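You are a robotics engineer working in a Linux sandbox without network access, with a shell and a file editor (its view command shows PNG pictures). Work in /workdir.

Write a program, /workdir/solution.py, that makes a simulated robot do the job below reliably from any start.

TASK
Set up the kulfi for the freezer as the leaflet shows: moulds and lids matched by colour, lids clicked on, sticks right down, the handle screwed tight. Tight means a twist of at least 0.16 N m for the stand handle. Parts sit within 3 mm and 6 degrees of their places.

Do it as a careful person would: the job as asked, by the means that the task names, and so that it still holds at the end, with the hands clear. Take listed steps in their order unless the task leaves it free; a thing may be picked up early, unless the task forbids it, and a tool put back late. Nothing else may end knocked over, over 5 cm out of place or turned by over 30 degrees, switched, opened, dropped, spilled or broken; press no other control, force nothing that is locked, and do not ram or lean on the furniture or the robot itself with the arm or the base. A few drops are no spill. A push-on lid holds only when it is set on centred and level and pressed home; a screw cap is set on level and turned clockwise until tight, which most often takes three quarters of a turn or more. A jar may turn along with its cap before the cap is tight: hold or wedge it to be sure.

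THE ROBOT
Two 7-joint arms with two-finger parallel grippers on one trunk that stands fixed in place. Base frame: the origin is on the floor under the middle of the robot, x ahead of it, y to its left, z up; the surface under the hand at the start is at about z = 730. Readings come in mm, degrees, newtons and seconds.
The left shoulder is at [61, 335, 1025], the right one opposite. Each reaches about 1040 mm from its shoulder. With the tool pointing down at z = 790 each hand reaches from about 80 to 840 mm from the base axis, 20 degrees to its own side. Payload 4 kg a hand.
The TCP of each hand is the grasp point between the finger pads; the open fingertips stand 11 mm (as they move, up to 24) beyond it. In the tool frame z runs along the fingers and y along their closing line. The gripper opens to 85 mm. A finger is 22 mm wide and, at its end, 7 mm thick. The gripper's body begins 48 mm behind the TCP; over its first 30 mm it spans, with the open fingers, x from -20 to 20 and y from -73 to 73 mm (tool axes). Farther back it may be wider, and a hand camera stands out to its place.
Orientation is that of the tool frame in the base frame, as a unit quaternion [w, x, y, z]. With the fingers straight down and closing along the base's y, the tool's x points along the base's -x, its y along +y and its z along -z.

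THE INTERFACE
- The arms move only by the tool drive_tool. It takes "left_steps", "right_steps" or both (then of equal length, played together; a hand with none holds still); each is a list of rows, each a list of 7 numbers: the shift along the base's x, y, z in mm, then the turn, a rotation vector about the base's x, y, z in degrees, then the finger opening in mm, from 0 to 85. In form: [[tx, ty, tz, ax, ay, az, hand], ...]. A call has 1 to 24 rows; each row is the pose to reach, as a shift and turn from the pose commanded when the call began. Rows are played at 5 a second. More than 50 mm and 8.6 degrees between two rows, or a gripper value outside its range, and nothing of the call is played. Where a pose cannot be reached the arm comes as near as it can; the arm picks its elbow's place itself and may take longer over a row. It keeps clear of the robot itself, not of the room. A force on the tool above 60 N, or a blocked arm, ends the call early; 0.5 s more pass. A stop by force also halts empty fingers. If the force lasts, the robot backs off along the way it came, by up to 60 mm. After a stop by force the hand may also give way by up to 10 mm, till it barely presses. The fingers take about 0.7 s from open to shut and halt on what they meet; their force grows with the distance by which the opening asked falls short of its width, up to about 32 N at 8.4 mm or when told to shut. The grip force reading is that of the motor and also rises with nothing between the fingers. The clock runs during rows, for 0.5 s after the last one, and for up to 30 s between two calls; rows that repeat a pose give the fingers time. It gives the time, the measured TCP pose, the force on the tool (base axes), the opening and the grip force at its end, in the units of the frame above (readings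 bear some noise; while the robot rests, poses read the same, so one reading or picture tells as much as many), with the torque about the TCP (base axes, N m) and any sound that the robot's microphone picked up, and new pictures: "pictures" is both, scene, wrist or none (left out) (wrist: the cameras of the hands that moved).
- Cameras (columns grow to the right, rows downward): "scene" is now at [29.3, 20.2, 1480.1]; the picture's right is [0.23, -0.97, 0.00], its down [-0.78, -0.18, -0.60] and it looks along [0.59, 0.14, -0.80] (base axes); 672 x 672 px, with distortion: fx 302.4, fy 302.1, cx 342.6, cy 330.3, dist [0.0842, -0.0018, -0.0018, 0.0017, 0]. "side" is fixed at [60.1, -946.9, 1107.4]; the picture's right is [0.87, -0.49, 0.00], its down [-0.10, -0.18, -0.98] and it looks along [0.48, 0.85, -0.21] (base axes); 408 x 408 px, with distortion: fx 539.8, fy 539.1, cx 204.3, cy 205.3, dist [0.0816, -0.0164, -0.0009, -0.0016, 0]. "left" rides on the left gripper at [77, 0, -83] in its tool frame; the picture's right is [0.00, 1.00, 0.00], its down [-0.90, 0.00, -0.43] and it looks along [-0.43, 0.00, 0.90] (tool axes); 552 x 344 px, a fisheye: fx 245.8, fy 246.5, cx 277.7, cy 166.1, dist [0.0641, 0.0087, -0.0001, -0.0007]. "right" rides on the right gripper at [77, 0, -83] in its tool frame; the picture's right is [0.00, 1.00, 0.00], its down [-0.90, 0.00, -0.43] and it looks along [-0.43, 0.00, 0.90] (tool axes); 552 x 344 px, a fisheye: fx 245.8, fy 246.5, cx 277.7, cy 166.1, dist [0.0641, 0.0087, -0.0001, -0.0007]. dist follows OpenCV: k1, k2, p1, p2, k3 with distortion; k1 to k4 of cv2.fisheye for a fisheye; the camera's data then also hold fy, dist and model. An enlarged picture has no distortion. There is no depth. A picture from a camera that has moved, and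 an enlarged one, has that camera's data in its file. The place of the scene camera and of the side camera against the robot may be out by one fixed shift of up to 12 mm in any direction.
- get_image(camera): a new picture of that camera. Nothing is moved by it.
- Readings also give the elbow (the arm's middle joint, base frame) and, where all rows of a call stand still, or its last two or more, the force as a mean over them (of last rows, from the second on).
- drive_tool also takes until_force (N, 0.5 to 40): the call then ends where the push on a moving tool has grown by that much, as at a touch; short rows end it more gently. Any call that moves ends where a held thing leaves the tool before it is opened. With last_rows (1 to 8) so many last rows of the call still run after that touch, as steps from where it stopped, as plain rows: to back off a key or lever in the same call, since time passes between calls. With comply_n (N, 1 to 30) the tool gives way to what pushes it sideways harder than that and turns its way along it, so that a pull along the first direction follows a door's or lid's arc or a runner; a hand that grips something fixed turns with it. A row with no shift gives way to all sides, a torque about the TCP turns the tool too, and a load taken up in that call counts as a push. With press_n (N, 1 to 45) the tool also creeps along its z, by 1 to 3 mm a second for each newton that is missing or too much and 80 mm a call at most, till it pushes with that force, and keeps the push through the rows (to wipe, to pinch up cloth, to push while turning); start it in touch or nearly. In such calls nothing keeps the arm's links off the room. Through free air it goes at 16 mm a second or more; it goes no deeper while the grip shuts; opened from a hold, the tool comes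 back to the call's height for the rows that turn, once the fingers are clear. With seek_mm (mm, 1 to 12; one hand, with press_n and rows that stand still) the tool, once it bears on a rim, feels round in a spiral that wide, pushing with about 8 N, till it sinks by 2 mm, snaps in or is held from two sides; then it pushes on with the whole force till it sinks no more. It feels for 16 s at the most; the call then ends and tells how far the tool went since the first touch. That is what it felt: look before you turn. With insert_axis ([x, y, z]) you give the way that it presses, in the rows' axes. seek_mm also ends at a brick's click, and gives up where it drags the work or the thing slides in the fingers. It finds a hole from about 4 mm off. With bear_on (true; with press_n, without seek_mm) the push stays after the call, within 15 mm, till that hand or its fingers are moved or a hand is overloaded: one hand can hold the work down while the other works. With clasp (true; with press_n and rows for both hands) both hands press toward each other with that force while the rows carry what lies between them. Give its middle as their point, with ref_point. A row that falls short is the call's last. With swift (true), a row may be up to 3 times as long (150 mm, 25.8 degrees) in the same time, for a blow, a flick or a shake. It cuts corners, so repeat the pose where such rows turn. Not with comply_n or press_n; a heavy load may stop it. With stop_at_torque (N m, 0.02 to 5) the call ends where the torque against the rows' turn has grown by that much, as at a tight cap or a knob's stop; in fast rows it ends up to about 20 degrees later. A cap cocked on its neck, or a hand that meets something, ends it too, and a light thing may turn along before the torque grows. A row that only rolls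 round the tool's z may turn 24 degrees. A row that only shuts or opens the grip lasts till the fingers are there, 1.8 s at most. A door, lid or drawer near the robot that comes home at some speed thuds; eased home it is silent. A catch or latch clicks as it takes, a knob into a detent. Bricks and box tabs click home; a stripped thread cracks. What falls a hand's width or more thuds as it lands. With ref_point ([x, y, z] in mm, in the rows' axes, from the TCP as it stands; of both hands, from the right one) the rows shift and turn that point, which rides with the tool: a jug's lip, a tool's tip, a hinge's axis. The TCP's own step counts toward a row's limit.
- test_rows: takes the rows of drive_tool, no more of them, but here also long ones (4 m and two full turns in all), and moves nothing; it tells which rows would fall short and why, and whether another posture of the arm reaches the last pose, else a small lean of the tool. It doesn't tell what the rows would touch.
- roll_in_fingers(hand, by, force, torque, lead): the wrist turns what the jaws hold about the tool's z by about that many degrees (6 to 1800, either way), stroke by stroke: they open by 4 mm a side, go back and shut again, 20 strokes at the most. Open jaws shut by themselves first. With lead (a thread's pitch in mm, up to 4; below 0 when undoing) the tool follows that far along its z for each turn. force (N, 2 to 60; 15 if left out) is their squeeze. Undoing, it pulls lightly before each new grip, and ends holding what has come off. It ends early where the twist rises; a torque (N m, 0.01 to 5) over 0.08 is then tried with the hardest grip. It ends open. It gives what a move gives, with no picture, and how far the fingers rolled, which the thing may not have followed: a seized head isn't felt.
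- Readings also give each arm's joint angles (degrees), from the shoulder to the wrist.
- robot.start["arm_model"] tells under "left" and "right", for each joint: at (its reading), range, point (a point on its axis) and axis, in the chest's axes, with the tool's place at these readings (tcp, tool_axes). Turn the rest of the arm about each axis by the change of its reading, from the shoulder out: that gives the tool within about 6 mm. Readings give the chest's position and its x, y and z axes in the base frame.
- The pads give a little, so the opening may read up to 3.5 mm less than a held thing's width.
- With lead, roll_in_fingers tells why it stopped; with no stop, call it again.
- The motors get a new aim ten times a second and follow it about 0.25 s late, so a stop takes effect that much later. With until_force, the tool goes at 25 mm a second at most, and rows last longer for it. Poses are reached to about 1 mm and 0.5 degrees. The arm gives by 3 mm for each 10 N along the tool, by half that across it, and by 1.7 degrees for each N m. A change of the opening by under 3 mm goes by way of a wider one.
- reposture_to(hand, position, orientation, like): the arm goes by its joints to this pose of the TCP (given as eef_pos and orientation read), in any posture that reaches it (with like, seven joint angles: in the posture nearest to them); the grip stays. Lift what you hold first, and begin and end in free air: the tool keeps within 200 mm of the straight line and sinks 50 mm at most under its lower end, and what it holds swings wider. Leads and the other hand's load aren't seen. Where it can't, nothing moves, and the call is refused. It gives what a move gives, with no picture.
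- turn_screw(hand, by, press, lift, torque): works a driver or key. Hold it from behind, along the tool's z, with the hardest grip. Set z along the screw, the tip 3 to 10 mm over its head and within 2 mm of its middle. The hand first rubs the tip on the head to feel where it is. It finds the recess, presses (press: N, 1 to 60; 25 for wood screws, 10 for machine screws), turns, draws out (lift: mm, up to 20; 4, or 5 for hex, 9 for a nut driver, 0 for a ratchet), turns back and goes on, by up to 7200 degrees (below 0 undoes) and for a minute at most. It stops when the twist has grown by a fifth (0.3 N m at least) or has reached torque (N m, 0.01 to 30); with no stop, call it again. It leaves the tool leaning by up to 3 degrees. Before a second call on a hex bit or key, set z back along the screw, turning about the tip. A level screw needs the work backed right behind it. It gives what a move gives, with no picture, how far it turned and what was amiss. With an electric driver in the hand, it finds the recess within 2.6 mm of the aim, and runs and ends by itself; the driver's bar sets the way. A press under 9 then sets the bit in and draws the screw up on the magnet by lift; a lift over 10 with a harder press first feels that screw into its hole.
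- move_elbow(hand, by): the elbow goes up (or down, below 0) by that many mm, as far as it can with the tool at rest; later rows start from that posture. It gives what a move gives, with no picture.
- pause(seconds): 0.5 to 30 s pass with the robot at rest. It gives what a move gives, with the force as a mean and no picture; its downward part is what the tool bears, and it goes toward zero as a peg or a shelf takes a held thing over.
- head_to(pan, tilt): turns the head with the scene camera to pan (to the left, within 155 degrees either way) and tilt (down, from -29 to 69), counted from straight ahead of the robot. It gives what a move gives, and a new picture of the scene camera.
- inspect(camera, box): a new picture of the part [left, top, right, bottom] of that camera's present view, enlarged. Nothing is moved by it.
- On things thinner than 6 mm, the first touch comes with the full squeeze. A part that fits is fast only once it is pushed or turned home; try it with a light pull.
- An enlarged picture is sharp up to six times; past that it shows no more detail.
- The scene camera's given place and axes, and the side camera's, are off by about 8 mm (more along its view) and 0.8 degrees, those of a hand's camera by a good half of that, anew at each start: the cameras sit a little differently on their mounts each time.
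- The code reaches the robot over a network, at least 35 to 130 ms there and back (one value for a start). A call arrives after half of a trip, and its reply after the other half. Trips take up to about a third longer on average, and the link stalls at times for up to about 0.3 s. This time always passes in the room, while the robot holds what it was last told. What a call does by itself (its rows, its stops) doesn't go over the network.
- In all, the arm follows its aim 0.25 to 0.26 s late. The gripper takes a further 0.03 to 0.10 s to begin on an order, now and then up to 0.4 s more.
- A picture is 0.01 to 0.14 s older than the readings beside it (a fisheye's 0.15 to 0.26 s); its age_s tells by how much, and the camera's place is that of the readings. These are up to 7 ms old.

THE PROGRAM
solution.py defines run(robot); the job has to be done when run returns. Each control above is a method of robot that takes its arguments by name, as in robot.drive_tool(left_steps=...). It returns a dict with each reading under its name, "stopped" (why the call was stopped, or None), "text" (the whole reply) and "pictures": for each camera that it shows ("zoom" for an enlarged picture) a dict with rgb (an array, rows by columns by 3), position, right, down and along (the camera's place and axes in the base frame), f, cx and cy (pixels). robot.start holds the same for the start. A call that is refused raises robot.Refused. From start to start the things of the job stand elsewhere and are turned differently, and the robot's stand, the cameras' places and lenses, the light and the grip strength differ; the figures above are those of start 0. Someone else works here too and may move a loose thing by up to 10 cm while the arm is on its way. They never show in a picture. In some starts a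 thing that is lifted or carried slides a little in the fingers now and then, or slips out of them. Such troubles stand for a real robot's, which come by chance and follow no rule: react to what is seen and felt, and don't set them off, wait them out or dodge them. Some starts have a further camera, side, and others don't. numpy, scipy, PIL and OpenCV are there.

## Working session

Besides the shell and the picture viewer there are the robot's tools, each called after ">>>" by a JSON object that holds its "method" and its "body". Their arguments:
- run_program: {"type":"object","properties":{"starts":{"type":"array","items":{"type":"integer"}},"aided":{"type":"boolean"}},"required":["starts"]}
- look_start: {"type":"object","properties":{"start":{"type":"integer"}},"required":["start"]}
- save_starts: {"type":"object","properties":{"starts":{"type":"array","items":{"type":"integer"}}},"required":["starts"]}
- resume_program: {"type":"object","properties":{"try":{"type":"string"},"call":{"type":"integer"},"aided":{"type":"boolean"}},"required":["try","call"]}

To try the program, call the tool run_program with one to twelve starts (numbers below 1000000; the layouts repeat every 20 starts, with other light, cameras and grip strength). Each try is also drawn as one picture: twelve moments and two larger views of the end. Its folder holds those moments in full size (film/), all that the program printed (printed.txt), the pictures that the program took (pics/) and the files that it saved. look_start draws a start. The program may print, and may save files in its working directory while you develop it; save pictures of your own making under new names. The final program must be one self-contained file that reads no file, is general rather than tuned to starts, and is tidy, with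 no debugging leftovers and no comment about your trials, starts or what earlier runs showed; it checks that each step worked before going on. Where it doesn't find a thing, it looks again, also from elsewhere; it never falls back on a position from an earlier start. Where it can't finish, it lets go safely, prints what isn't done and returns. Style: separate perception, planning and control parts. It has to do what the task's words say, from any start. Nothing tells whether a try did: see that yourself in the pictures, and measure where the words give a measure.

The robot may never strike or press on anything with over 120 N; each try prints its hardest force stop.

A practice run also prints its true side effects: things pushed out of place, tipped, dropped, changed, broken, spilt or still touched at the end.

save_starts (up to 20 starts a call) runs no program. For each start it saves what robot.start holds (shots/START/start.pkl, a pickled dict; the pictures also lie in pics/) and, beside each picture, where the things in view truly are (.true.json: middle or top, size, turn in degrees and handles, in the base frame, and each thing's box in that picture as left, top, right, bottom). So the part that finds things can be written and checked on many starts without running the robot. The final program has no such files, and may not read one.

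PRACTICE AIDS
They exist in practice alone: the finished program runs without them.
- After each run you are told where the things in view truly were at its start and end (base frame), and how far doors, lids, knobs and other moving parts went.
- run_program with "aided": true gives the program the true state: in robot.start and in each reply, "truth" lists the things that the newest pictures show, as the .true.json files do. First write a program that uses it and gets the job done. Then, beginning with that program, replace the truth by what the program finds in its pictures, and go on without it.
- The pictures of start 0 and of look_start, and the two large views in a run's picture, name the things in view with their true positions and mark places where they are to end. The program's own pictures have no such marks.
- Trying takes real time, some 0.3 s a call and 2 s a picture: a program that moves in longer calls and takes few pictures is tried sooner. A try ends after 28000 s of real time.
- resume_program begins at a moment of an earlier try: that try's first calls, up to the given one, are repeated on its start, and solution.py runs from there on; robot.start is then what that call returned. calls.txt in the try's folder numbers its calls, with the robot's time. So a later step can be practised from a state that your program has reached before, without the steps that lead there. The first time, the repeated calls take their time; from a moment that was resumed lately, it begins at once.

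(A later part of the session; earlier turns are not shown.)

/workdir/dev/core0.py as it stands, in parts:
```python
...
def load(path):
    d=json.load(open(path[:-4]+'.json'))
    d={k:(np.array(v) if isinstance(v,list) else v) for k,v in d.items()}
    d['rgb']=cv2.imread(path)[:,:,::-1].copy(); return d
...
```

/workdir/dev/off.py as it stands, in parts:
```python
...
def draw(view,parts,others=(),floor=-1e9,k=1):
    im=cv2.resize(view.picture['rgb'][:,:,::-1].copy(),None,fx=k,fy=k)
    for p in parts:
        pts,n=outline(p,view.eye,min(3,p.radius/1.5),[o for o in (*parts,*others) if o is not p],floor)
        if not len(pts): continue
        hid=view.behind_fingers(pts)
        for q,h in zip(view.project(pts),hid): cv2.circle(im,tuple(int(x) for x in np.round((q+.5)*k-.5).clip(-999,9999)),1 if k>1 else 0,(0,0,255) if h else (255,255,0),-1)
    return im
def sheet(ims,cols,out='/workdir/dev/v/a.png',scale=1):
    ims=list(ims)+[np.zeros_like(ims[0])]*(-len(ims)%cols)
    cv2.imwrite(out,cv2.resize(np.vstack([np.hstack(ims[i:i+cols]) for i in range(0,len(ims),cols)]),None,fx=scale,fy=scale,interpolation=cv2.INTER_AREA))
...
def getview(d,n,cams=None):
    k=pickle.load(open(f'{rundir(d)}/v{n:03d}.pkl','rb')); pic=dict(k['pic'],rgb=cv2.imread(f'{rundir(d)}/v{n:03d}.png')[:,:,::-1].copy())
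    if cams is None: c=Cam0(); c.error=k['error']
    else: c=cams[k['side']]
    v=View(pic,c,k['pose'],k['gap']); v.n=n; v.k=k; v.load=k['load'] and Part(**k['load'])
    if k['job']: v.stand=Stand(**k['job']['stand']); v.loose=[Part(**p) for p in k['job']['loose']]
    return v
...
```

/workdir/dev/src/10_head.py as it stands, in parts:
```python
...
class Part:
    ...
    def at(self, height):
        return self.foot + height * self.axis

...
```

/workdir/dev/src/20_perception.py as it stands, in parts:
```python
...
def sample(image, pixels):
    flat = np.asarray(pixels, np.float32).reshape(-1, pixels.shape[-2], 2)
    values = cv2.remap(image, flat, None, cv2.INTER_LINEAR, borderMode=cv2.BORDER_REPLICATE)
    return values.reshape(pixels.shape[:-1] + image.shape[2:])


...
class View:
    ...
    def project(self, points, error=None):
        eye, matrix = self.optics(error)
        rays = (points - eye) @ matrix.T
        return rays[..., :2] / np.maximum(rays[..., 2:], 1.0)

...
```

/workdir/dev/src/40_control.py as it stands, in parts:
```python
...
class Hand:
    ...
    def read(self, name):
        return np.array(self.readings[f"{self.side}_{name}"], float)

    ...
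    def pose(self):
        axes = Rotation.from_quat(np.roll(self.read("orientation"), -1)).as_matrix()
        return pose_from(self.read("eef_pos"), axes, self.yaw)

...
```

```bash
cd /workdir; cat > dev/lg.sh <<'EOF'
#!/bin/bash
# lg.sh run from to : compact log
sed -n "${2:-1},${3:-9999}p" /workdir/runs/$1*/log.txt | sed "s/ elb \[[^]]*\]//; s/stopped in row \([0-9]*\) ([a-z]* hand): the force on the tool changed.*/TOUCH \1/; s/{'until_force': \([0-9.]*\)}/uf\1/; s/, 'insert_axis': \[0, 0, -1\]//; s/  */ /g; s/; the commanded.*//" | cut -c1-${W:-230}
EOF
chmod +x dev/lg.sh; grep -n ">> pick\|!!\|>> screw" runs/022_start9/log.txt | cut -c1-130; echo; grep -n ">> pick.*\(stick\|handle\)\|!!\|>> screw" runs/022_start16/log.txt | cut -c1-130
```

```text
35:  95.1 >> pick left green mould(559.4,468.3,732.8 t0.0 s0.88) [558.4 468.1 822.7  14.9  15.    0. ]
57: 114.3 >> pick left orange mould(552.8,284.8,729.3 t0.0 s0.94) [551.7 284.9 819.2  -5.7  15.    0. ]
79: 132.4 >> pick left orange mould(649.5,389.9,734.1 t0.0 s0.87) [648.5 389.9 824.    5.3  15.    0. ]
100: 150.3 >> pick left green mould(649.3,468.1,732.2 t0.0 s0.90) [648.3 467.9 822.   12.7  15.    0. ]
122: 170.3 >> pick left pink mould(623.3,622.7,730.1 t0.0 s0.86) [622.4 622.2 820.   27.   15.    0. ]
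143: 190.3 >> pick left pink mould(740.7,426.9,729.9 t0.0 s0.92) [739.7 426.8 819.8   7.7  15.    0. ]
165: 211.1 >> pick left pink lid(757.2,78.4,730.0 t0.0 s0.96) [755.7  79.6 755.2 -40.1  15.    0. ]
187: 232.2 >> pick left orange lid(763.1,7.4,730.3 t0.0 s0.97) [760.6   8.5 755.9 -24.9  20.    0. ]
211: 253.9 >> pick left orange lid(669.6,11.3,730.3 t0.0 s0.96) [668.6  11.9 755.  -27.8  10.    0. ]
234: 275.4 >> pick left green lid(770.8,-86.6,730.0 t0.0 s0.95) [767.2 -84.4 755.8 -30.6  30.    0. ]
258: 296.0 >> pick left green lid(654.1,-94.0,730.1 t0.0 s0.94) [653.1 -93.3 754.8 -35.7  10.    0. ]
281: 316.4 >> pick left pink lid(650.9,94.9,730.3 t0.0 s0.93) [650.4  94.7 754.3  18.    5.    0. ]
305: 336.5 >> pick left stick(583.1,71.4,734.8 t1.8 s0.76) [585.2  72.1 857.4 -66.6  15.    0. ]
327: 357.7 >> pick left stick(581.4,36.7,734.9 t2.2 s0.75) [583.1  35.7 857.5 -59.6  15.    0. ]
349: 378.2 >> pick left stick(579.4,1.3,735.0 t2.4 s0.83) [581.2  -0.2 857.5 -62.6  15.    0. ]
371: 398.2 >> pick left stick(577.6,-34.7,735.2 t2.5 s0.84) [579.7 -36.1 857.7 -65.4  15.    0. ]
395: 420.6 >> pick left stick(576.1,-71.4,734.9 t2.0 s0.80) [577.4 -72.2 857.5 -58.   15.    0. ]
419: 442.1 >> pick left stick(574.7,-107.2,735.6 t2.1 s0.86) [ 575.3 -108.8  858.2  -40.5   15.     0. ]
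442: 462.6 >> pick left handle(558.2,144.8,730.1 t0.2 s0.84) [555.1 146.3 850.7 -20.8  15.    0. ]
475: 488.8 >> screw left
482: 503.4 !! screw Refused the rows must be a list of 1 to 24 entries
483: 503.4 !! put_in Refused the rows must be a list of 1 to 24 entries

333: 379.1 >> pick right stick(546.3,-108.9,734.9 t1.7 s0.79) [ 546.4 -114.9  857.3   64.9   20.     0. ]
408: 459.9 >> pick left stick(538.1,71.7,735.0 t2.6 s0.77) [540.9  70.6 857.6 -68.8  15.    0. ]
430: 479.9 >> pick left stick(539.6,35.4,734.8 t2.4 s0.78) [541.4  34.2 857.4 -51.9  15.    0. ]
469: 515.6 >> pick left stick(541.6,-1.1,734.7 t1.8 s0.77) [542.5  -1.7 857.4 -54.8  15.    0. ]
510: 549.9 >> pick left stick(542.4,-36.6,735.0 t2.3 s0.88) [544.2 -37.6 857.5 -57.5  15.    0. ]
537: 575.4 >> pick left stick(544.8,-73.2,734.7 t1.5 s0.77) [544.5 -74.  857.4 -40.   15.    0. ]
561: 597.7 >> pick left handle(537.2,113.2,734.6 t0.5 s0.82) [536.4 112.8 855.6 -24.9   0.    0. ]
580: 613.6 >> screw left
587: 629.0 !! screw Refused the rows must be a list of 1 to 24 entries
588: 629.0 !! put_in Refused the rows must be a list of 1 to 24 entries
```

```bash
cd /workdir; dev/lg.sh 022_start9 305 349; dev/lg.sh 022_start9 442 484
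```

```text
 336.5 >> pick left stick(583.1,71.4,734.8 t1.8 s0.76) [585.2 72.1 857.4 -66.6 15. 0. ]
 340.9 drive l 9 -> [584.4 72.3 906.6 -66.6 14.9 0.2] miss [ 0.8 -0.2 1.2] gap 21.6 F [0.3 0.3 0. ] Tz 0.01
 340.9 LOOK 37
 340.9 fit [37] stick(582.6,71.8,735.1 t2.0 s1.00) moved [ 0.5 -0.6 0.3] axis [ 1.8 -0.8]
 343.7 drive l 6 uf6 -> [585.8 73.1 860. -66.5 15.2 -0.2] miss [-0.6 -0.4 -2.3] gap 21.6 F [-0.1 0. 0.1] Tz 0.01
 344.9 drive l 1 -> [585.7 73.2 860. -66.4 15.4 -0.4] miss [ 0.1 -0.1 0. ] gap 6.4 F [-0.7 -0.3 -0.1] Tz -0.01
 344.9 << pick 
 344.9 >> put_in left 4 [741.9 208.8 882.7 -10.4 15. 0. ]
 344.9 >> sight left 4 [741.9 208.8 882.7 -10.4 15. 0. ]
 348.5 drive l 15 -> [740.4 209.6 977.2 -10.7 16.9 1.2] miss [ 1. -0.3 1.7] gap 6.4 F [-0.1 0.7 -0.1] Tz -0.03
 348.5 LOOK 38
 348.5 fit [38] stick(698.8,217.8,865.9 t23.5 s0.92) moved [-0.6 0.8 1.3] axis [22.5 -4. ]
 348.5 fit [38] base(689.3,240.3,730.0 t0.0 s0.95) moved [-0.5 0.5 0. ] [0.95 0.89 0. 0.81 1. 1. 1. ] 
 348.5 fit [38] orange lid(747.4,207.8,812.9 t0.0 s0.60) moved [1.6 0. 0.1] axis [0. 0.]
 348.5 << sight 
 348.5 >> insert left stick(747.4,207.8,760.0 t0.0 s0.00) [741.9 208.8 882.7 -10.4 15. 0. ]
 351.5 drive l 6 -> [742.7 207.2 956.1 -11.5 40.1 2. ] miss [-0.9 0.8 -1.1] gap 6.4 F [-0.2 -1.3 -0.1] Tz 0.03
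 355.7 drive l 18 uf4 -> [743.7 206.5 876.2 -11.3 40.1 2. ] miss [-1. 0.7 -0.2] gap 6.4 F [1.2 0.4 1.3] Tz 0.01
 355.7 << insert 
 356.7 drive l 1 -> [743. 206.5 876.1 -11.3 40.1 2. ] miss [0.7 0. 0.1] gap 16.1 F [ 0.7 -0.2 0.1] Tz 0.0
 357.7 drive l 2 -> [741.9 207.3 912.6 -11.3 40.1 2. ] miss [ 1.1 -0.8 -1.5] gap 16.1 F [ 0.3 0.6 -0.3] Tz 0.0
 357.7 << put_in 
 357.7 >> pick left stick(581.4,36.7,734.9 t2.2 s0.75) [583.1 35.7 857.5 -59.6 15. 0. ]
 362.2 drive l 13 -> [584.4 36.9 907.9 -59.7 15.2 -0.3] miss [-1.3 -1.2 -0. ] gap 22.1 F [-0.2 -0.7 0.4] Tz 0.0
 362.2 LOOK 39
 362.2 fit [39] stick(581.7,36.9,735.1 t2.8 s1.00) moved [0.3 0.2 0.1] axis [ 2. -1.9]
 365.0 drive l 6 uf6 -> [583.8 35.5 855.7 -59.2 14.8 -0.2] miss [ 0.6 -0.1 1.9] gap 22.1 F [0. 0.7 0.5] Tz 0.0
 366.2 drive l 1 -> [583.2 34.9 855.6 -59.2 14.8 -0.2] miss [0.6 0.6 0.1] gap 5.9 F [ 0.3 -1.1 -0.7] Tz 0.02
 366.2 << pick 
 366.2 >> put_in left 5 [741.3 272. 882.7 -5.2 15. 0. ]
 366.2 >> sight left 5 [741.3 272. 882.7 -5.2 15. 0. ]
 369.8 drive l 15 -> [741.4 269.9 975.9 -5.7 17.6 1. ] miss [-0.7 0.8 -1.4] gap 5.9 F [ 0.2 -0.4 0.1] Tz -0.01
 369.8 LOOK 40
 369.8 fit [40] stick(747.9,271.2,849.3 t3.9 s0.85) moved [-1.1 -0.2 -2. ] axis [ 3.8 -0.7]
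 369.8 fit [40] base(689.4,239.7,730.0 t0.0 s0.93) moved [ 0.1 -0.6 0. ] [0.93 0.54 0.16 1. 0.87 0.98 1. ] 
 369.8 fit [40] pink lid(747.5,271.0,812.8 t0.0 s0.67) moved [ 0.6 -0.2 0. ] axis [0. 0.]
 369.8 << sight 
 369.8 >> insert left stick(747.5,271.0,760.0 t0.0 s0.00) [741.3 272. 882.7 -5.2 15. 0. ]
 372.1 drive l 3 -> [732.7 271.9 961.8 -5.6 21.5 0.4] miss [-0.2 -0.6 0.1] gap 5.9 F [ 0. -0.1 -0.2] Tz 0.04
 376.1 drive l 17 uf4 -> [733.5 271.7 881.7 -5.6 21.6 0.4] miss [-0.8 0.2 1.2] gap 5.9 F [-0.9 -0.2 0.3] Tz -0.02
 376.1 << insert 
 377.1 drive l 1 -> [733.4 271.7 881.8 -5.6 21.6 0.4] miss [ 0.1 0. -0.1] gap 16.2 F [0.2 0.2 0.2] Tz 0.01
 378.2 drive l 2 -> [732.3 272.4 916.2 -5.6 21.6 0.4] miss [ 1.1 -0.7 0.6] gap 16.2 F [ 0. -1.2 0.3] Tz 0.0
 378.2 << put_in 
 378.2 >> pick left stick(579.4,1.3,735.0 t2.4 s0.83) [581.2 -0.2 857.5 -62.6 15. 0. ]
 462.6 >> pick left handle(558.2,144.8,730.1 t0.2 s0.84) [555.1 146.3 850.7 -20.8 15. 0. ]
 465.4 drive l 10 -> [555.2 143.9 897.2 -20.7 14.7 -0.1] miss [-0.1 2.4 -1.1] gap 47.9 F [0.1 0. 0.1] Tz 0.01
 465.4 LOOK 49
 465.4 fit [49] handle(557.4,144.6,730.4 t0.7 s0.71) moved [ 0.2 -0.2 0.4] axis [0.4 0.5]
 468.1 drive l 6 uf6 -> [555.5 149.1 850.2 -20.8 15. 0.3] miss [-0.2 -2.4 0.8] gap 47.9 F [0.1 0.1 0. ] Tz 0.01
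 469.3 drive l 1 -> [555.5 149.2 850.3 -20.8 15. 0.3] miss [ 0. -0.1 -0.1] gap 32.0 F [ 0.7 -0.1 -0.4] Tz -0.02
 469.3 << pick 
 469.3 >> put_in left [686.5 239.9 905.6 -8.6 15. 0. ]
 469.3 >> sight left [686.5 239.9 905.6 -8.6 15. 0. ]
 472.5 drive l 13 -> [686.2 241.5 938.6 -9. 15.2 0.9] miss [-0.1 0.7 1.3] gap 32.0 F [0.1 0.2 0.1] Tz 0.02
 472.5 LOOK 50
 472.5 fit [50] handle(677.8,244.1,820.4 t6.9 s0.53) moved [ 5.2 3.1 -3. ] axis [ 6.7 -1.8]
 472.5 fit [50] base(689.2,240.0,730.0 t0.0 s0.85) moved [-0.3 0.6 0. ] [0.85 0.84 0.39 0.5 0.98 0.98 0.92] 
 472.5 << sight 
 472.5 >> insert left handle(689.2,240.0,785.0 t0.0 s0.00) [686.5 239.9 905.6 -8.6 15. 0. ]
 474.6 drive l 3 -> [683.7 241.2 921.4 -8.2 22. -0.1] miss [ 0.1 -0.2 -1. ] gap 32.0 F [0.3 0. 0.6] Tz 0.01
 476.0 drive l 10 uf4 -> [683.9 241.3 918. -8.2 22. 0.1] miss [ -0.2 -0.1 -17.6] gap 32.0 F [ 0. 0.7 -0.7] Tz 0.01 TOUCH 4
 476.0 << insert 
 476.0 >> sight left [686.5 239.9 905.6 -8.6 15. 0. ]
 477.8 drive l 6 -> [683.9 241.1 938.2 -8.7 22. 0. ] miss [-0.1 -0.1 0.2] gap 32.0 F [-0.2 0.7 -0.9] Tz 0.02
 477.8 LOOK 51
 477.8 fit [51] handle(699.8,237.9,817.5 t6.4 s0.60) moved [14.3 -2.6 -1.3] axis [-6.2 1.5]
 477.8 fit [51] base(689.7,239.7,730.0 t0.0 s0.77) moved [ 0.4 -0.3 0. ] [0.77 0.89 0.02 0.11 0.98 0.98 0.95] 
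 477.8 << sight 
 477.8 >> insert left handle(689.7,239.7,785.0 t0.0 s0.00) [686.5 239.9 905.6 -8.6 15. 0. ]
 480.7 drive l 3 -> [687.7 240.6 924.3 -8.9 15.7 0.8] miss [-0.7 -1. -0.5] gap 32.0 F [ 0.5 0.6 -0.2] Tz 0.02
 482.5 drive l 2 -> [685.5 238.5 922.9 -8.9 15.7 0.8] miss [1.1 0.9 0.9] gap 32.0 F [1.4 0.6 0.2] Tz 0.02
 483.5 drive l 2 -> [686.7 238.9 924.1 -8.9 15.7 0.8] miss [-0.1 0.5 -0.3] gap 32.0 F [-0.4 -0.4 -0.8] Tz -0.04
 484.5 drive l 2 -> [687.2 240.5 923.4 -8.9 15.7 0.8] miss [-0.6 -1.1 0.4] gap 32.0 F [-0.3 -0.4 -0.6] Tz 0.01
 485.4 drive l 2 -> [686.7 238.8 923.6 -8.9 15.7 0.8] miss [-0.1 0.6 0.2] gap 32.0 F [ 0.8 0.8 -0.7] Tz 0.02
 486.4 drive l 2 -> [686.6 238.8 924.3 -8.9 15.7 0.8] miss [ 0. 0.6 -0.5] gap 32.0 F [ 0.4 -0.4 -0.4] Tz -0.01
 488.8 drive l 10 uf4 -> [686.1 240.1 910.4 -8.8 15.7 0.8] miss [ 0.5 -1.3 -6.6] gap 32.0 F [-0.4 1.2 -0.2] Tz 0.02 TOUCH 9
 488.8 << insert 
 488.8 >> screw left
 492.0 drive l 13 -> [689.1 235.7 909.4 80.7 15.8 0.6] miss [-0.2 1.8 1. ] gap 31.3 F [-1.3 -0.4 -1.4] Tz -0.29
 497.4 drive l 24 {'stop_at_torque': 0.2} -> [688.7 244.6 909.1 -98. 15.6 0.8] miss [-0. -1.7 -0.2] gap 31.3 F [ 2.3 1.2 -3.4] Tz 0.04
 498.8 drive l 1 -> [689. 244.6 909.1 -97.9 15.6 0.6] miss [-0.3 0. 0. ] gap 43.9 F [0.3 0.1 0.4] Tz 0.01
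 502.2 drive l 12 {'swift': True} -> [688.3 237.7 910.9 81.7 16.1 1.3] miss [ 0.6 -0.2 -0.5] gap 43.9 F [-0.1 -0.4 -0.2] Tz 0.0
 503.4 drive l 1 -> [688.7 238.1 911.4 81.7 15.9 1.2] miss [-0.4 -0.4 -0.5] gap 31.7 F [-0.5 2.1 0.8] Tz -0.01
 503.4 drive l 25 {'stop_at_torque': 0.2} -> [688.7 238.1 911.4 81.7 15.9 1.2] miss [-0. 4.8 -2.5] gap 31.7 F [-0.5 2.1 0.8] Tz -0.01
 503.4 !! screw Refused the rows must be a list of 1 to 24 entries
 503.4 !! put_in Refused the rows must be a list of 1 to 24 entries
 503.4 Traceback (most recent call last):
```

```bash
cd /workdir; dev/lg.sh 022_start16 333 407 | grep -v "<<\|base("
```

```text
 379.1 >> pick right stick(546.3,-108.9,734.9 t1.7 s0.79) [ 546.4 -114.9 857.3 64.9 20. 0. ]
 384.7 drive r 14 -> [ 545.4 -113.7 908.8 65.2 20. -0.2] miss [ 1. -1.2 -0.9] gap 22.3 F [0.1 0.2 0.3] Tz -0.05
 384.7 LOOK 38
 384.7 fit [38] stick(544.2,-109.6,734.9 t2.2 s0.94) moved [-1.1 0.3 0. ] axis [ 1.8 -1.2]
 387.7 drive r 6 uf6 -> [ 548.3 -115.8 854.5 65.1 20. -0.1] miss [-1.9 0.7 2.8] gap 22.3 F [-0.2 0. 0.1] Tz -0.01
 389.1 drive r 1 -> [ 548.8 -115.9 854.9 65.1 20.1 0. ] miss [-0.5 0.1 -0.4] gap 6.1 F [-0.4 0.2 0.5] Tz 0.03
 389.1 >> put_in right 4 [576.7 184.8 882.4 45.1 20. 0. ]
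 389.1 >> sight right 4 [576.7 184.8 882.4 45.1 20. 0. ]
 392.8 drive r 15 -> [579.8 181.3 975.5 45.6 19.4 -2.3] miss [-1.2 2.2 -1.3] gap 6.1 F [-0.2 0.3 -0.1] Tz 0.03
 392.8 LOOK 39
 392.8 fit [39] stick(548.6,152.1,869.0 t22.9 s0.72) moved [ 0.1 -1.8 0.8] axis [16. 15.5]
 392.8 fit [39] orange lid(580.5,188.9,812.8 t0.0 s0.74) moved [0.2 0.6 0. ] axis [0. 0.]
 392.8 >> insert right stick(580.5,188.9,760.0 t0.0 s0.00) [576.7 184.8 882.4 45.1 20. 0. ]
 395.9 drive r 6 -> [578.6 188.4 951.5 46.5 42.6 -3. ] miss [ 1. -1.5 -0.8] gap 6.1 F [1. 0.4 0. ] Tz 0.0
 396.9 drive r 2 -> [579.5 185.2 951. 46.4 42.5 -2.9] miss [-0.2 1.1 -0.3] gap 6.1 F [ 0. 0.8 -0.4] Tz -0.02
 398.0 drive r 2 -> [580.2 186.5 949.7 46.4 42.5 -2.9] miss [-0.7 -0.1 1. ] gap 6.1 F [0.7 0.5 0.6] Tz -0.03
 399.1 drive r 2 -> [579.2 186.3 949.8 46.4 42.5 -2.9] miss [0.3 0.1 0.9] gap 6.1 F [ 0.2 -1.1 -0.7] Tz 0.0
 402.5 drive r 17 uf4 -> [578.5 186.3 892.3 46.4 42.5 -2.8] miss [ 0.7 0. -20.6] gap 6.1 F [ 0.2 -0.5 1.7] Tz 0.0 TOUCH 14
 402.5 >> sight right 4 [576.7 184.8 882.4 45.1 20. 0. ]
 404.6 drive r 7 -> [579.1 185.1 970.4 47.2 42.2 -3.5] miss [-0.7 0.1 -1.7] gap 6.1 F [ 0.5 0. -0.2] Tz -0.02
 404.6 LOOK 40
 404.6 fit [40] stick(566.4,173.0,857.1 t5.5 s0.89) moved [-0. 0.1 -0.4] axis [3.8 4. ]
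 404.6 fit [40] orange lid(580.0,186.9,812.8 t0.0 s0.28) moved [-0.1 -0.1 0. ] axis [0. 0.]
 404.6 >> refind_stand right
 407.9 drive r 8 -> [ 448.8 119.1 1029.7 49.5 41.8 0.1] miss [-0.1 -1.4 1.5] gap 6.1 F [-0.3 0.8 -0.2] Tz -0.03
 407.9 LOOK 41
 411.6 drive r 8 -> [583.9 192.2 963.8 47. 47.9 -3.7] miss [ 1.5 -0.5 4.7] gap 6.1 F [ 0.9 -0.2 0.2] Tz -0.03
 411.6 LOOK 42
 411.6 fit [42] stick(591.5,200.2,850.1 t7.4 s0.82) moved [-1.1 -1.4 0.3] axis [-5.3 -5.1]
 411.6 fit [42] orange lid(578.5,187.6,812.8 t0.0 s0.64) moved [-1.2 0.4 -0. ] axis [0. 0.]
 411.6 >> insert right stick(578.5,187.6,760.0 t0.0 s0.00) [576.7 184.8 882.4 45.1 20. 0. ]
 413.9 drive r 3 -> [582.2 189.7 953.2 46.5 40.5 -2.6] miss [-0.8 0.2 -3. ] gap 6.1 F [ 0.3 -0.1 -0.8] Tz 0.02
 417.5 drive r 18 uf4 -> [582.2 188.7 894.3 46.5 40.4 -2.5] miss [ 0. 1. -23.1] gap 6.1 F [ 0. -1.2 -0.2] Tz 0.05 TOUCH 15
 417.5 >> sight right 4 [576.7 184.8 882.4 45.1 20. 0. ]
 419.5 drive r 7 -> [581.7 190. 969.7 47. 40.6 -3.3] miss [ 1. -0.5 -1.5] gap 6.1 F [-0.4 0.6 -0.2] Tz 0.0
 419.5 LOOK 43
 419.5 fit [43] stick(566.4,175.4,859.0 t7.0 s0.87) moved [ 0.9 0.8 -0.4] axis [4.9 4.9]
 419.5 fit [43] orange lid(580.0,186.7,812.8 t0.0 s0.40) moved [-0. -0.6 0. ] axis [0. 0.]
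 419.5 >> refind_stand right
 422.9 drive r 8 -> [ 456.8 121.9 1033.1 49.4 40. -0.7] miss [-2.4 2.7 3.7] gap 6.1 F [-0.1 -0.4 1.1] Tz 0.0
 422.9 LOOK 44
 426.4 drive r 8 -> [583.4 193.9 967.7 47. 47.8 -3. ] miss [ 2.4 -1.3 -1.3] gap 6.1 F [ 0.2 0.2 -0.3] Tz 0.02
 426.4 LOOK 45
 426.4 fit [45] stick(589.4,202.9,858.5 t7.3 s0.77) moved [-0.5 0.6 0.4] axis [-4.8 -5.4]
 426.4 fit [45] orange lid(578.7,187.8,812.8 t0.0 s0.64) moved [-1. 0.2 -0. ] axis [0. 0.]
 426.4 >> insert right stick(578.7,187.8,760.0 t0.0 s0.00) [576.7 184.8 882.4 45.1 20. 0. ]
 428.8 drive r 3 -> [583.2 190.1 946.1 47. 40.6 -3.5] miss [-1.2 -1. -0.4] gap 6.1 F [0.9 0.7 0.1] Tz -0.03
 429.8 drive r 2 -> [582.1 189.8 946.6 47. 40.5 -3.6] miss [-0.4 -0.4 -0.9] gap 6.1 F [-0.2 -0.3 0.2] Tz 0.0
 430.9 drive r 2 -> [581.2 189.4 944.4 46.9 40.5 -3.4] miss [0.4 0.2 1.3] gap 6.1 F [-0.2 0.4 -0.5] Tz 0.01
 431.9 drive r 2 -> [582.5 189. 946.1 46.9 40.5 -3.4] miss [-0.6 0.5 -0.4] gap 6.1 F [ 0.4 0.4 -0.1] Tz 0.01
 433.0 drive r 2 -> [580.8 189.4 946.6 47. 40.5 -3.6] miss [ 1.1 0.1 -0.9] gap 6.1 F [ 0.8 -0.1 0.4] Tz 0.01
 434.0 drive r 2 -> [580.9 190.6 945.3 47. 40.5 -3.6] miss [ 0.7 -1. 0.4] gap 6.1 F [-0.5 0.5 -0.6] Tz 0.02
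 437.1 drive r 17 uf4 -> [582.8 190.2 894.6 46.9 40.5 -3.3] miss [ -1.9 0.4 -27.9] gap 6.1 F [-1. -0.1 1. ] Tz 0.03 TOUCH 12
 450.1 drive r 8 {'press_n': 9, 'seek_mm': 4} -> [578.7 194.4 852. 49.1 43.6 -5.6] miss [ 4.1 -4.2 42.6] gap 6.1 F [ 0.4 -0.2 2. ] Tz -0.04 the right tool went since the first touch: [-3.5, 3.7, -42.2] stopped in row 8 (right hand
 451.5 drive r 4 uf4 -> [579.5 194.9 865.6 49. 43.3 -5.8] miss [-0.8 -0.5 1.1] gap 6.1 F [ 0.1 -1.5 -1.7] Tz -0.13
 452.6 drive r 1 -> [579.5 195. 866.1 48.6 43.6 -5.2] miss [ 0. -0.1 -0.5] gap 16.3 F [ 0.4 -0.2 0.1] Tz -0.02
 453.6 drive r 2 -> [578.3 195.6 901.7 48.7 43.5 -5.3] miss [ 1.2 -0.6 -0.6] gap 16.3 F [ 0.4 -1.2 -0.5] Tz -0.01
 459.9 drive r 18 -> [ 403.1 -428.5 1121.4 0.3 25. 0. ] miss [-3.1 -1.5 -1.4] gap 16.3 F [-0.7 -0.3 -0.7] Tz -0.01
```

```bash
cd /workdir/dev; cat > t5.py <<'EOF'
exec(open('off.py').read())
ims=[]
for d,n in [('022_start16',39),('022_start16',40),('022_start16',42),('022_start9',38),('022_start9',40),('022_start9',50)]:
    v=getview(d,n); im=draw(v,[v.load]); cv2.putText(im,f'{d} {n}',(5,15),0,.5,(0,0,255)); ims.append(im)
sheet(ims,3)
EOF
python3 t5.py
```

```text
(no output)
```

View /workdir/dev/v/a.png

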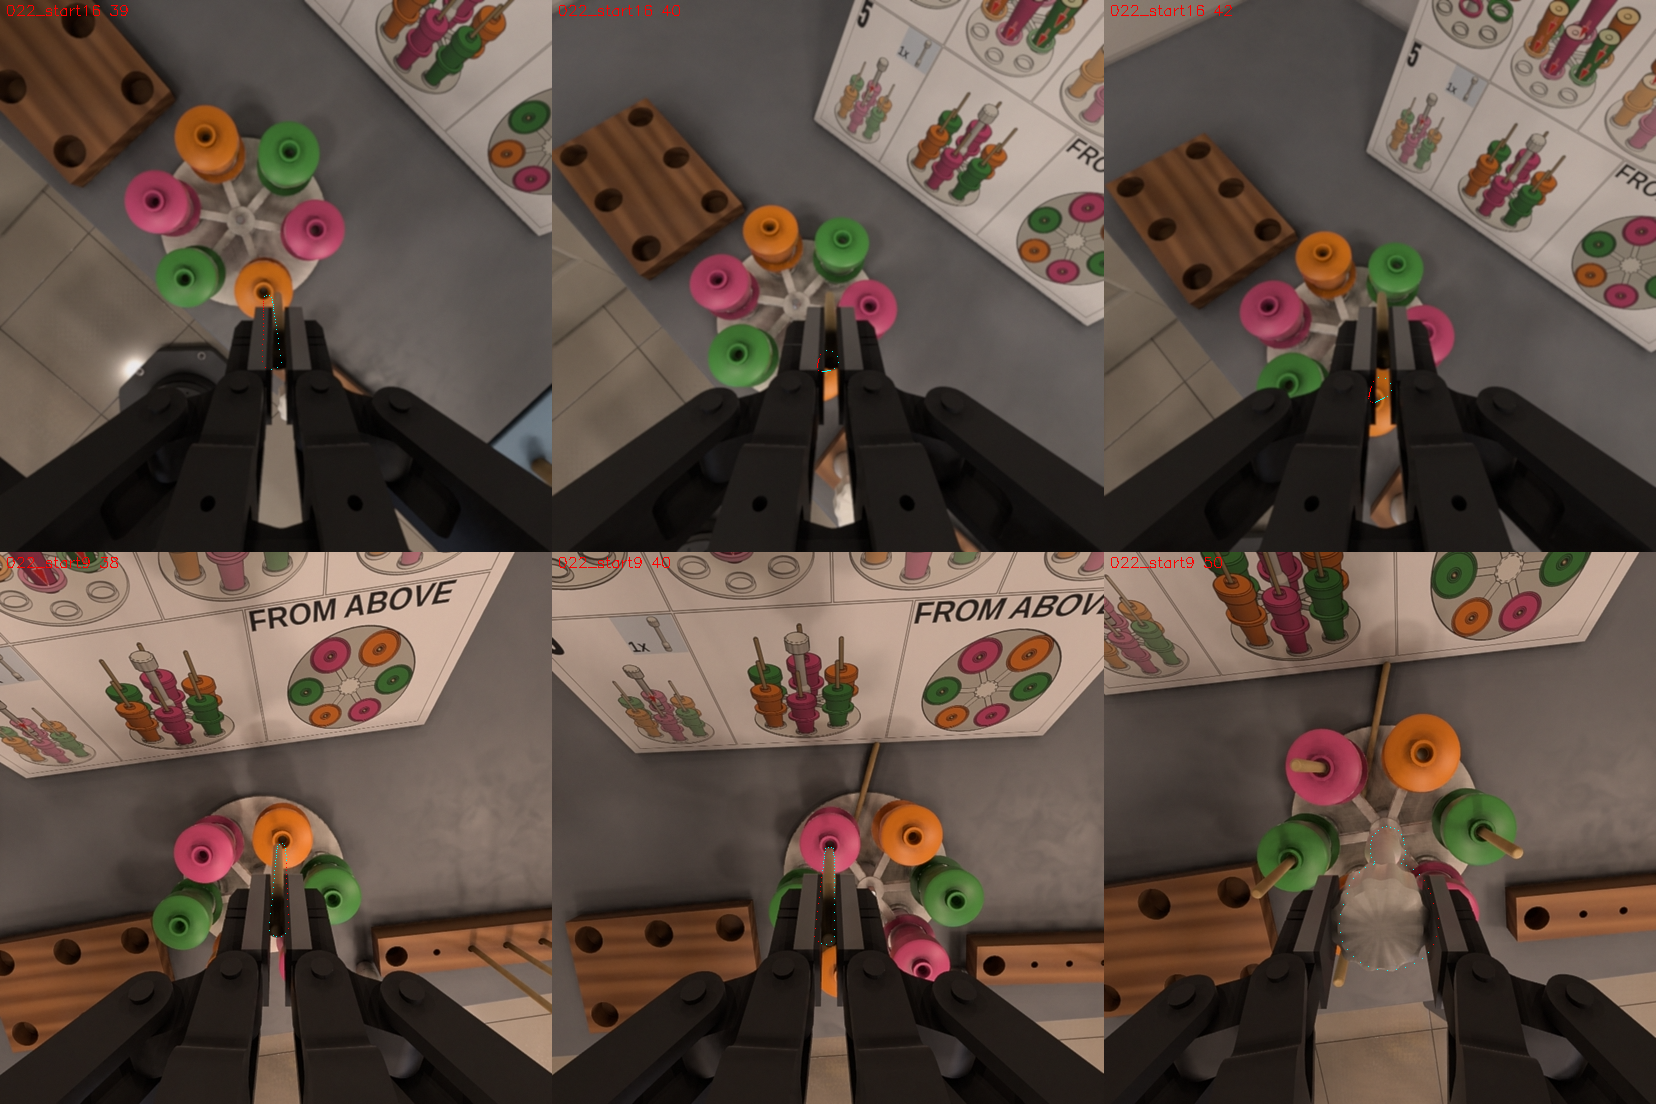

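```bash
cd /workdir/dev; cat > t5.py <<'EOF'
exec(open('off.py').read())
ims=[]
for d in ('022_start16','022_start9'):
  for n in range(30,70):
    try: v=getview(d,n)
    except Exception: continue
    if v.load and v.load.kind in('stick','handle') and v.picture['f']<400:
        c=v.project(v.load.foot).astype(int); im=v.picture['rgb'][:,:,::-1]
        x0,y0=276-50,max(c[1]-45,0)
        a=cv2.resize(im[y0:y0+130,x0:x0+100],None,fx=2,fy=2,interpolation=cv2.INTER_CUBIC)
        cv2.drawMarker(a,tuple(int(t) for t in (v.project(v.load.foot)+.5-[x0,y0])*2),(255,255,0),0,6)
        cv2.putText(a,f'{d[9:]}.{n} l{v.pose[4]:.0f}',(3,12),0,.45,(255,255,255)); ims.append(a)
        if v.load.kind=='stick' and v.pose[4]<25: print(d,n,[sample(v.rgb,v.project(v.load.at(h))[None]).astype(int)[0] for h in (4,15,30)])
print(len(ims)); sheet(ims,8)
EOF
python3 t5.py
```

```text
022_start16 39 [array([185, 105,  41]), array([192, 111,  50]), array([142,  91,  56])]
022_start16 47 [array([123,  94,  69]), array([122,  94,  67]), array([116,  88,  59])]
022_start16 49 [array([136, 105,  70]), array([138, 105,  70]), array([141, 109,  71])]
022_start16 52 [array([118,  92,  60]), array([119,  91,  60]), array([122,  91,  58])]
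022_start16 53 [array([ 62, 103,  48]), array([101, 112,  66]), array([121,  93,  62])]
022_start16 55 [array([101,  80,  54]), array([103,  80,  54]), array([102,  79,  52])]
022_start16 57 [array([131,  98,  64]), array([129,  97,  61]), array([123,  92,  56])]
022_start9 38 [array([152,  98,  57]), array([167, 109,  65]), array([163, 110,  68])]
022_start9 40 [array([127,  86,  64]), array([132,  93,  65]), array([125,  90,  61])]
022_start9 42 [array([135,  91,  62]), array([143, 100,  67]), array([140, 101,  65])]
022_start9 44 [array([154, 100,  60]), array([150,  98,  60]), array([139,  94,  57])]
022_start9 46 [array([133, 100,  65]), array([134,  99,  64]), array([129,  93,  58])]
022_start9 48 [array([110,  78,  51]), array([113,  80,  51]), array([106,  73,  44])]
23
```

View /workdir/dev/v/a.png

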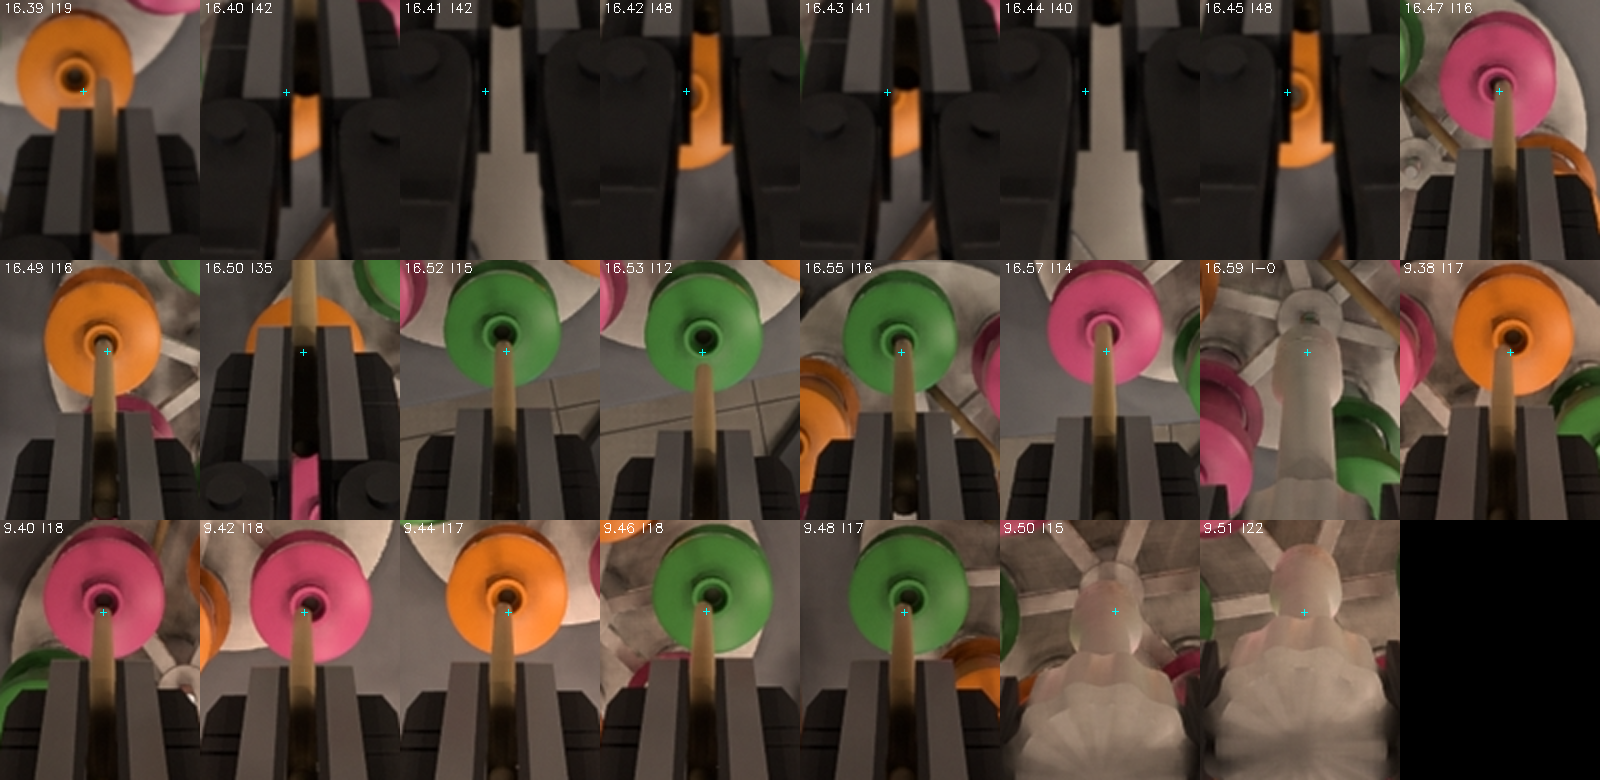

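```bash
cd /workdir; dev/lg.sh 022_start16 469 588 | grep -v "<<\|base(\|>> sight\|put_in\|drive l 1 \|LOOK" | sed 's/gap [0-9.]* //' | awk '/>> pick/{n++} n==1||n==4' | cut -c1-170; grep -h "lid(.*\|heard" runs/022_start*/log.txt | grep -c snap;  grep -h "press_n" runs/022_start*/log.txt | wc -l
```

```text
 515.6 >> pick left stick(541.6,-1.1,734.7 t1.8 s0.77) [542.5 -1.7 857.4 -54.8 15. 0. ]
 519.8 drive l 13 -> [544.1 -1.2 910.6 -54.9 15.1 0.1] miss [-1.6 -0.5 -2.9] F [ 1. 0. -0.3] Tz 0.01
 519.8 fit [51] stick(543.5,-2.4,734.9 t0.2 s0.99) moved [ 2.9 -2.3 0.1] axis [ 0. -0.2]
 522.8 drive l 6 uf6 -> [542.1 -0.2 855.6 -54.9 15. 0. ] miss [-0.1 -0.5 1.9] F [-0.3 -0.9 0.1] Tz -0.04
 527.3 drive l 13 -> [538.6 239.2 976. -11.1 15. -0. ] miss [ 1. 0.9 -1.1] F [-0.9 -0.4 1.2] Tz -0.01
 527.3 fit [52] stick(548.6,237.8,855.4 t2.9 s0.96) moved [4.1 0.2 0.5] axis [-2.8 0.7]
 527.3 fit [52] green lid(542.3,239.8,812.7 t0.0 s0.74) moved [ 1.4 0. -0.1] axis [0. 0.]
 527.3 >> insert left stick(542.3,239.8,760.0 t0.0 s0.00) [539.9 239.6 882.7 -11.2 15. 0. ]
 529.9 drive l 3 -> [539.3 239.6 955.4 -11.2 12.2 0. ] miss [-1.1 0.1 1.6] F [-0.6 -1.3 0.4] Tz 0.0
 530.9 drive l 2 -> [538. 240.4 957.8 -11.1 12.2 0. ] miss [-0. -0.5 -0.8] F [-1. -0.4 -0.9] Tz 0.0
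 532.0 drive l 2 -> [537.1 238.9 956.5 -11.2 12.2 0.2] miss [0.9 1. 0.5] F [ 0.3 -0.8 0.4] Tz -0.01
 533.0 drive l 2 -> [537.8 240.5 956.5 -11.1 12.2 0. ] miss [ 0.2 -0.9 0.5] F [-0.7 -0.4 0.5] Tz 0.0
 534.1 drive l 2 -> [537.5 238.7 956.6 -11.2 12.2 0.2] miss [0.5 1.2 0.4] F [-0.1 -0.2 -0.2] Tz 0.0
 535.1 drive l 2 -> [538. 240.2 957.9 -11.1 12.2 0.1] miss [-0. -0.6 -0.9] F [0.1 0.2 0.4] Tz 0.02
 536.3 drive l 17 uf4 -> [538.9 239.5 953.4 -11.1 12.2 0. ] miss [ -0.9 0.7 -75.4] F [-0.5 -0.7 0.3] Tz 0.0 TOUCH 3
 538.2 drive l 6 -> [538.8 239.8 975.2 -11.2 12.2 0.2] miss [ 0. -0.2 -0.2] F [-1. 0.3 -0.5] Tz 0.0
 538.2 fit [53] stick(536.7,240.6,854.3 t2.7 s0.97) moved [-2.4 -0.2 0. ] axis [ 2.6 -0.4]
 538.2 fit [53] green lid(542.0,239.8,812.6 t0.0 s0.88) moved [ 1.1 0.1 -0.2] axis [0. 0.]
 538.2 >> insert left stick(542.0,239.8,760.0 t0.0 s0.00) [539.9 239.6 882.7 -11.2 15. 0. ]
 540.5 drive l 3 -> [538.3 241.7 956.4 -11.6 14.5 0.1] miss [ 0.2 -1.9 0.4] F [0.8 0.3 0.2] Tz 0.0
 541.6 drive l 2 -> [539.9 240.1 956.4 -11.7 14.5 0.1] miss [-0.6 0. 0.5] F [0.1 0.5 0. ] Tz 0.02
 542.6 drive l 2 -> [537.7 239.5 957.1 -11.6 14.5 0.1] miss [ 1.6 0.6 -0.2] F [-0.7 -0.4 0.3] Tz -0.02
 543.7 drive l 2 -> [539.7 240.3 956.2 -11.6 14.5 0.1] miss [-0.4 -0.2 0.7] F [-0.4 -0.2 0.3] Tz 0.0
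 547.8 drive l 17 uf4 -> [540.1 239.5 881.1 -11.7 14.4 0.1] miss [-0.4 0.8 -3.2] F [-0.1 -1. 0.2] Tz 0.0 TOUCH 17
 549.9 drive l 2 -> [539.9 239.5 916. -11.7 14.4 0.1] miss [0.2 0. 0. ] F [-0.6 -0.2 0.2] Tz 0.01
 597.7 >> pick left handle(537.2,113.2,734.6 t0.5 s0.82) [536.4 112.8 855.6 -24.9 0. 0. ]
 600.5 drive l 10 -> [533.5 113.3 901.2 -25. -0.1 0.1] miss [ 2.9 -0.5 -0.6] F [0.9 0. 0.7] Tz 0.02
 600.5 fit [58] handle(533.7,110.1,735.5 t0.5 s0.81) moved [ 0.5 -1.2 0.9] axis [-0.5 -0.1]
 603.2 drive l 6 uf6 -> [536.4 109.9 855.6 -25. -0.1 0.1] miss [-3.6 0. 0.9] F [ 0.5 0.4 -0.6] Tz 0.02
 607.8 drive l 13 -> [607.9 247.3 937.2 -9.1 -0.2 -0.4] miss [ 0.8 -1.9 2.9] F [ 1. -0.3 -0.7] Tz 0.0
 607.8 fit [59] handle(604.0,246.1,816.1 t0.8 s0.72) moved [-11.5 2. -1.6] axis [-0.1 0.8]
 607.8 >> insert left handle(605.1,244.5,785.0 t0.0 s0.00) [605.3 244.4 906. -9.4 0. 0. ]
 610.4 drive l 3 -> [609. 243.6 923.8 -9.6 -0.6 0.5] miss [ 0.1 0.4 -0.7] F [-0.2 0.6 -0.4] Tz -0.01
 611.4 drive l 2 -> [609.7 244.1 923.7 -9.6 -0.7 0.5] miss [-0.1 -0.4 -0.6] F [ 0.1 -0.3 -0.7] Tz -0.01
 613.6 drive l 10 uf4 -> [609.8 243.4 910.7 -9.6 -0.7 0.5] miss [-0.1 0.7 -7.7] F [-2.6 -1.1 -1.5] Tz 0.03 TOUCH 8
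 613.6 >> screw left
 616.8 drive l 13 -> [607.8 248.6 912.5 80.5 -0.6 0. ] miss [-1.5 -0.5 -1.8] F [ 1.2 0.8 -0.3] Tz -0.03
 622.3 drive l 24 {'stop_at_torque': 0.2} -> [606.7 240. 910.1 -99.5 -0.8 0.8] miss [-1.5 -0.1 -0.9] F [4.6 1.6 1.7] Tz 0.03
 627.7 drive l 13 {'swift': True} -> [603.1 248.8 909.2 81.2 -0.9 0.6] miss [ 3.2 -0.7 1.5] F [ 1.7 0.8 -0.4] Tz 0.0
 629.0 drive l 25 {'stop_at_torque': 0.2} -> [605.5 248.7 911.4 81.2 -0.9 0.6] miss [-0.3 -8.8 -2.2] F [5. 0.5 3.2] Tz 0.08
 629.0 !! screw Refused the rows must be a list of 1 to 24 entries
12
5
```

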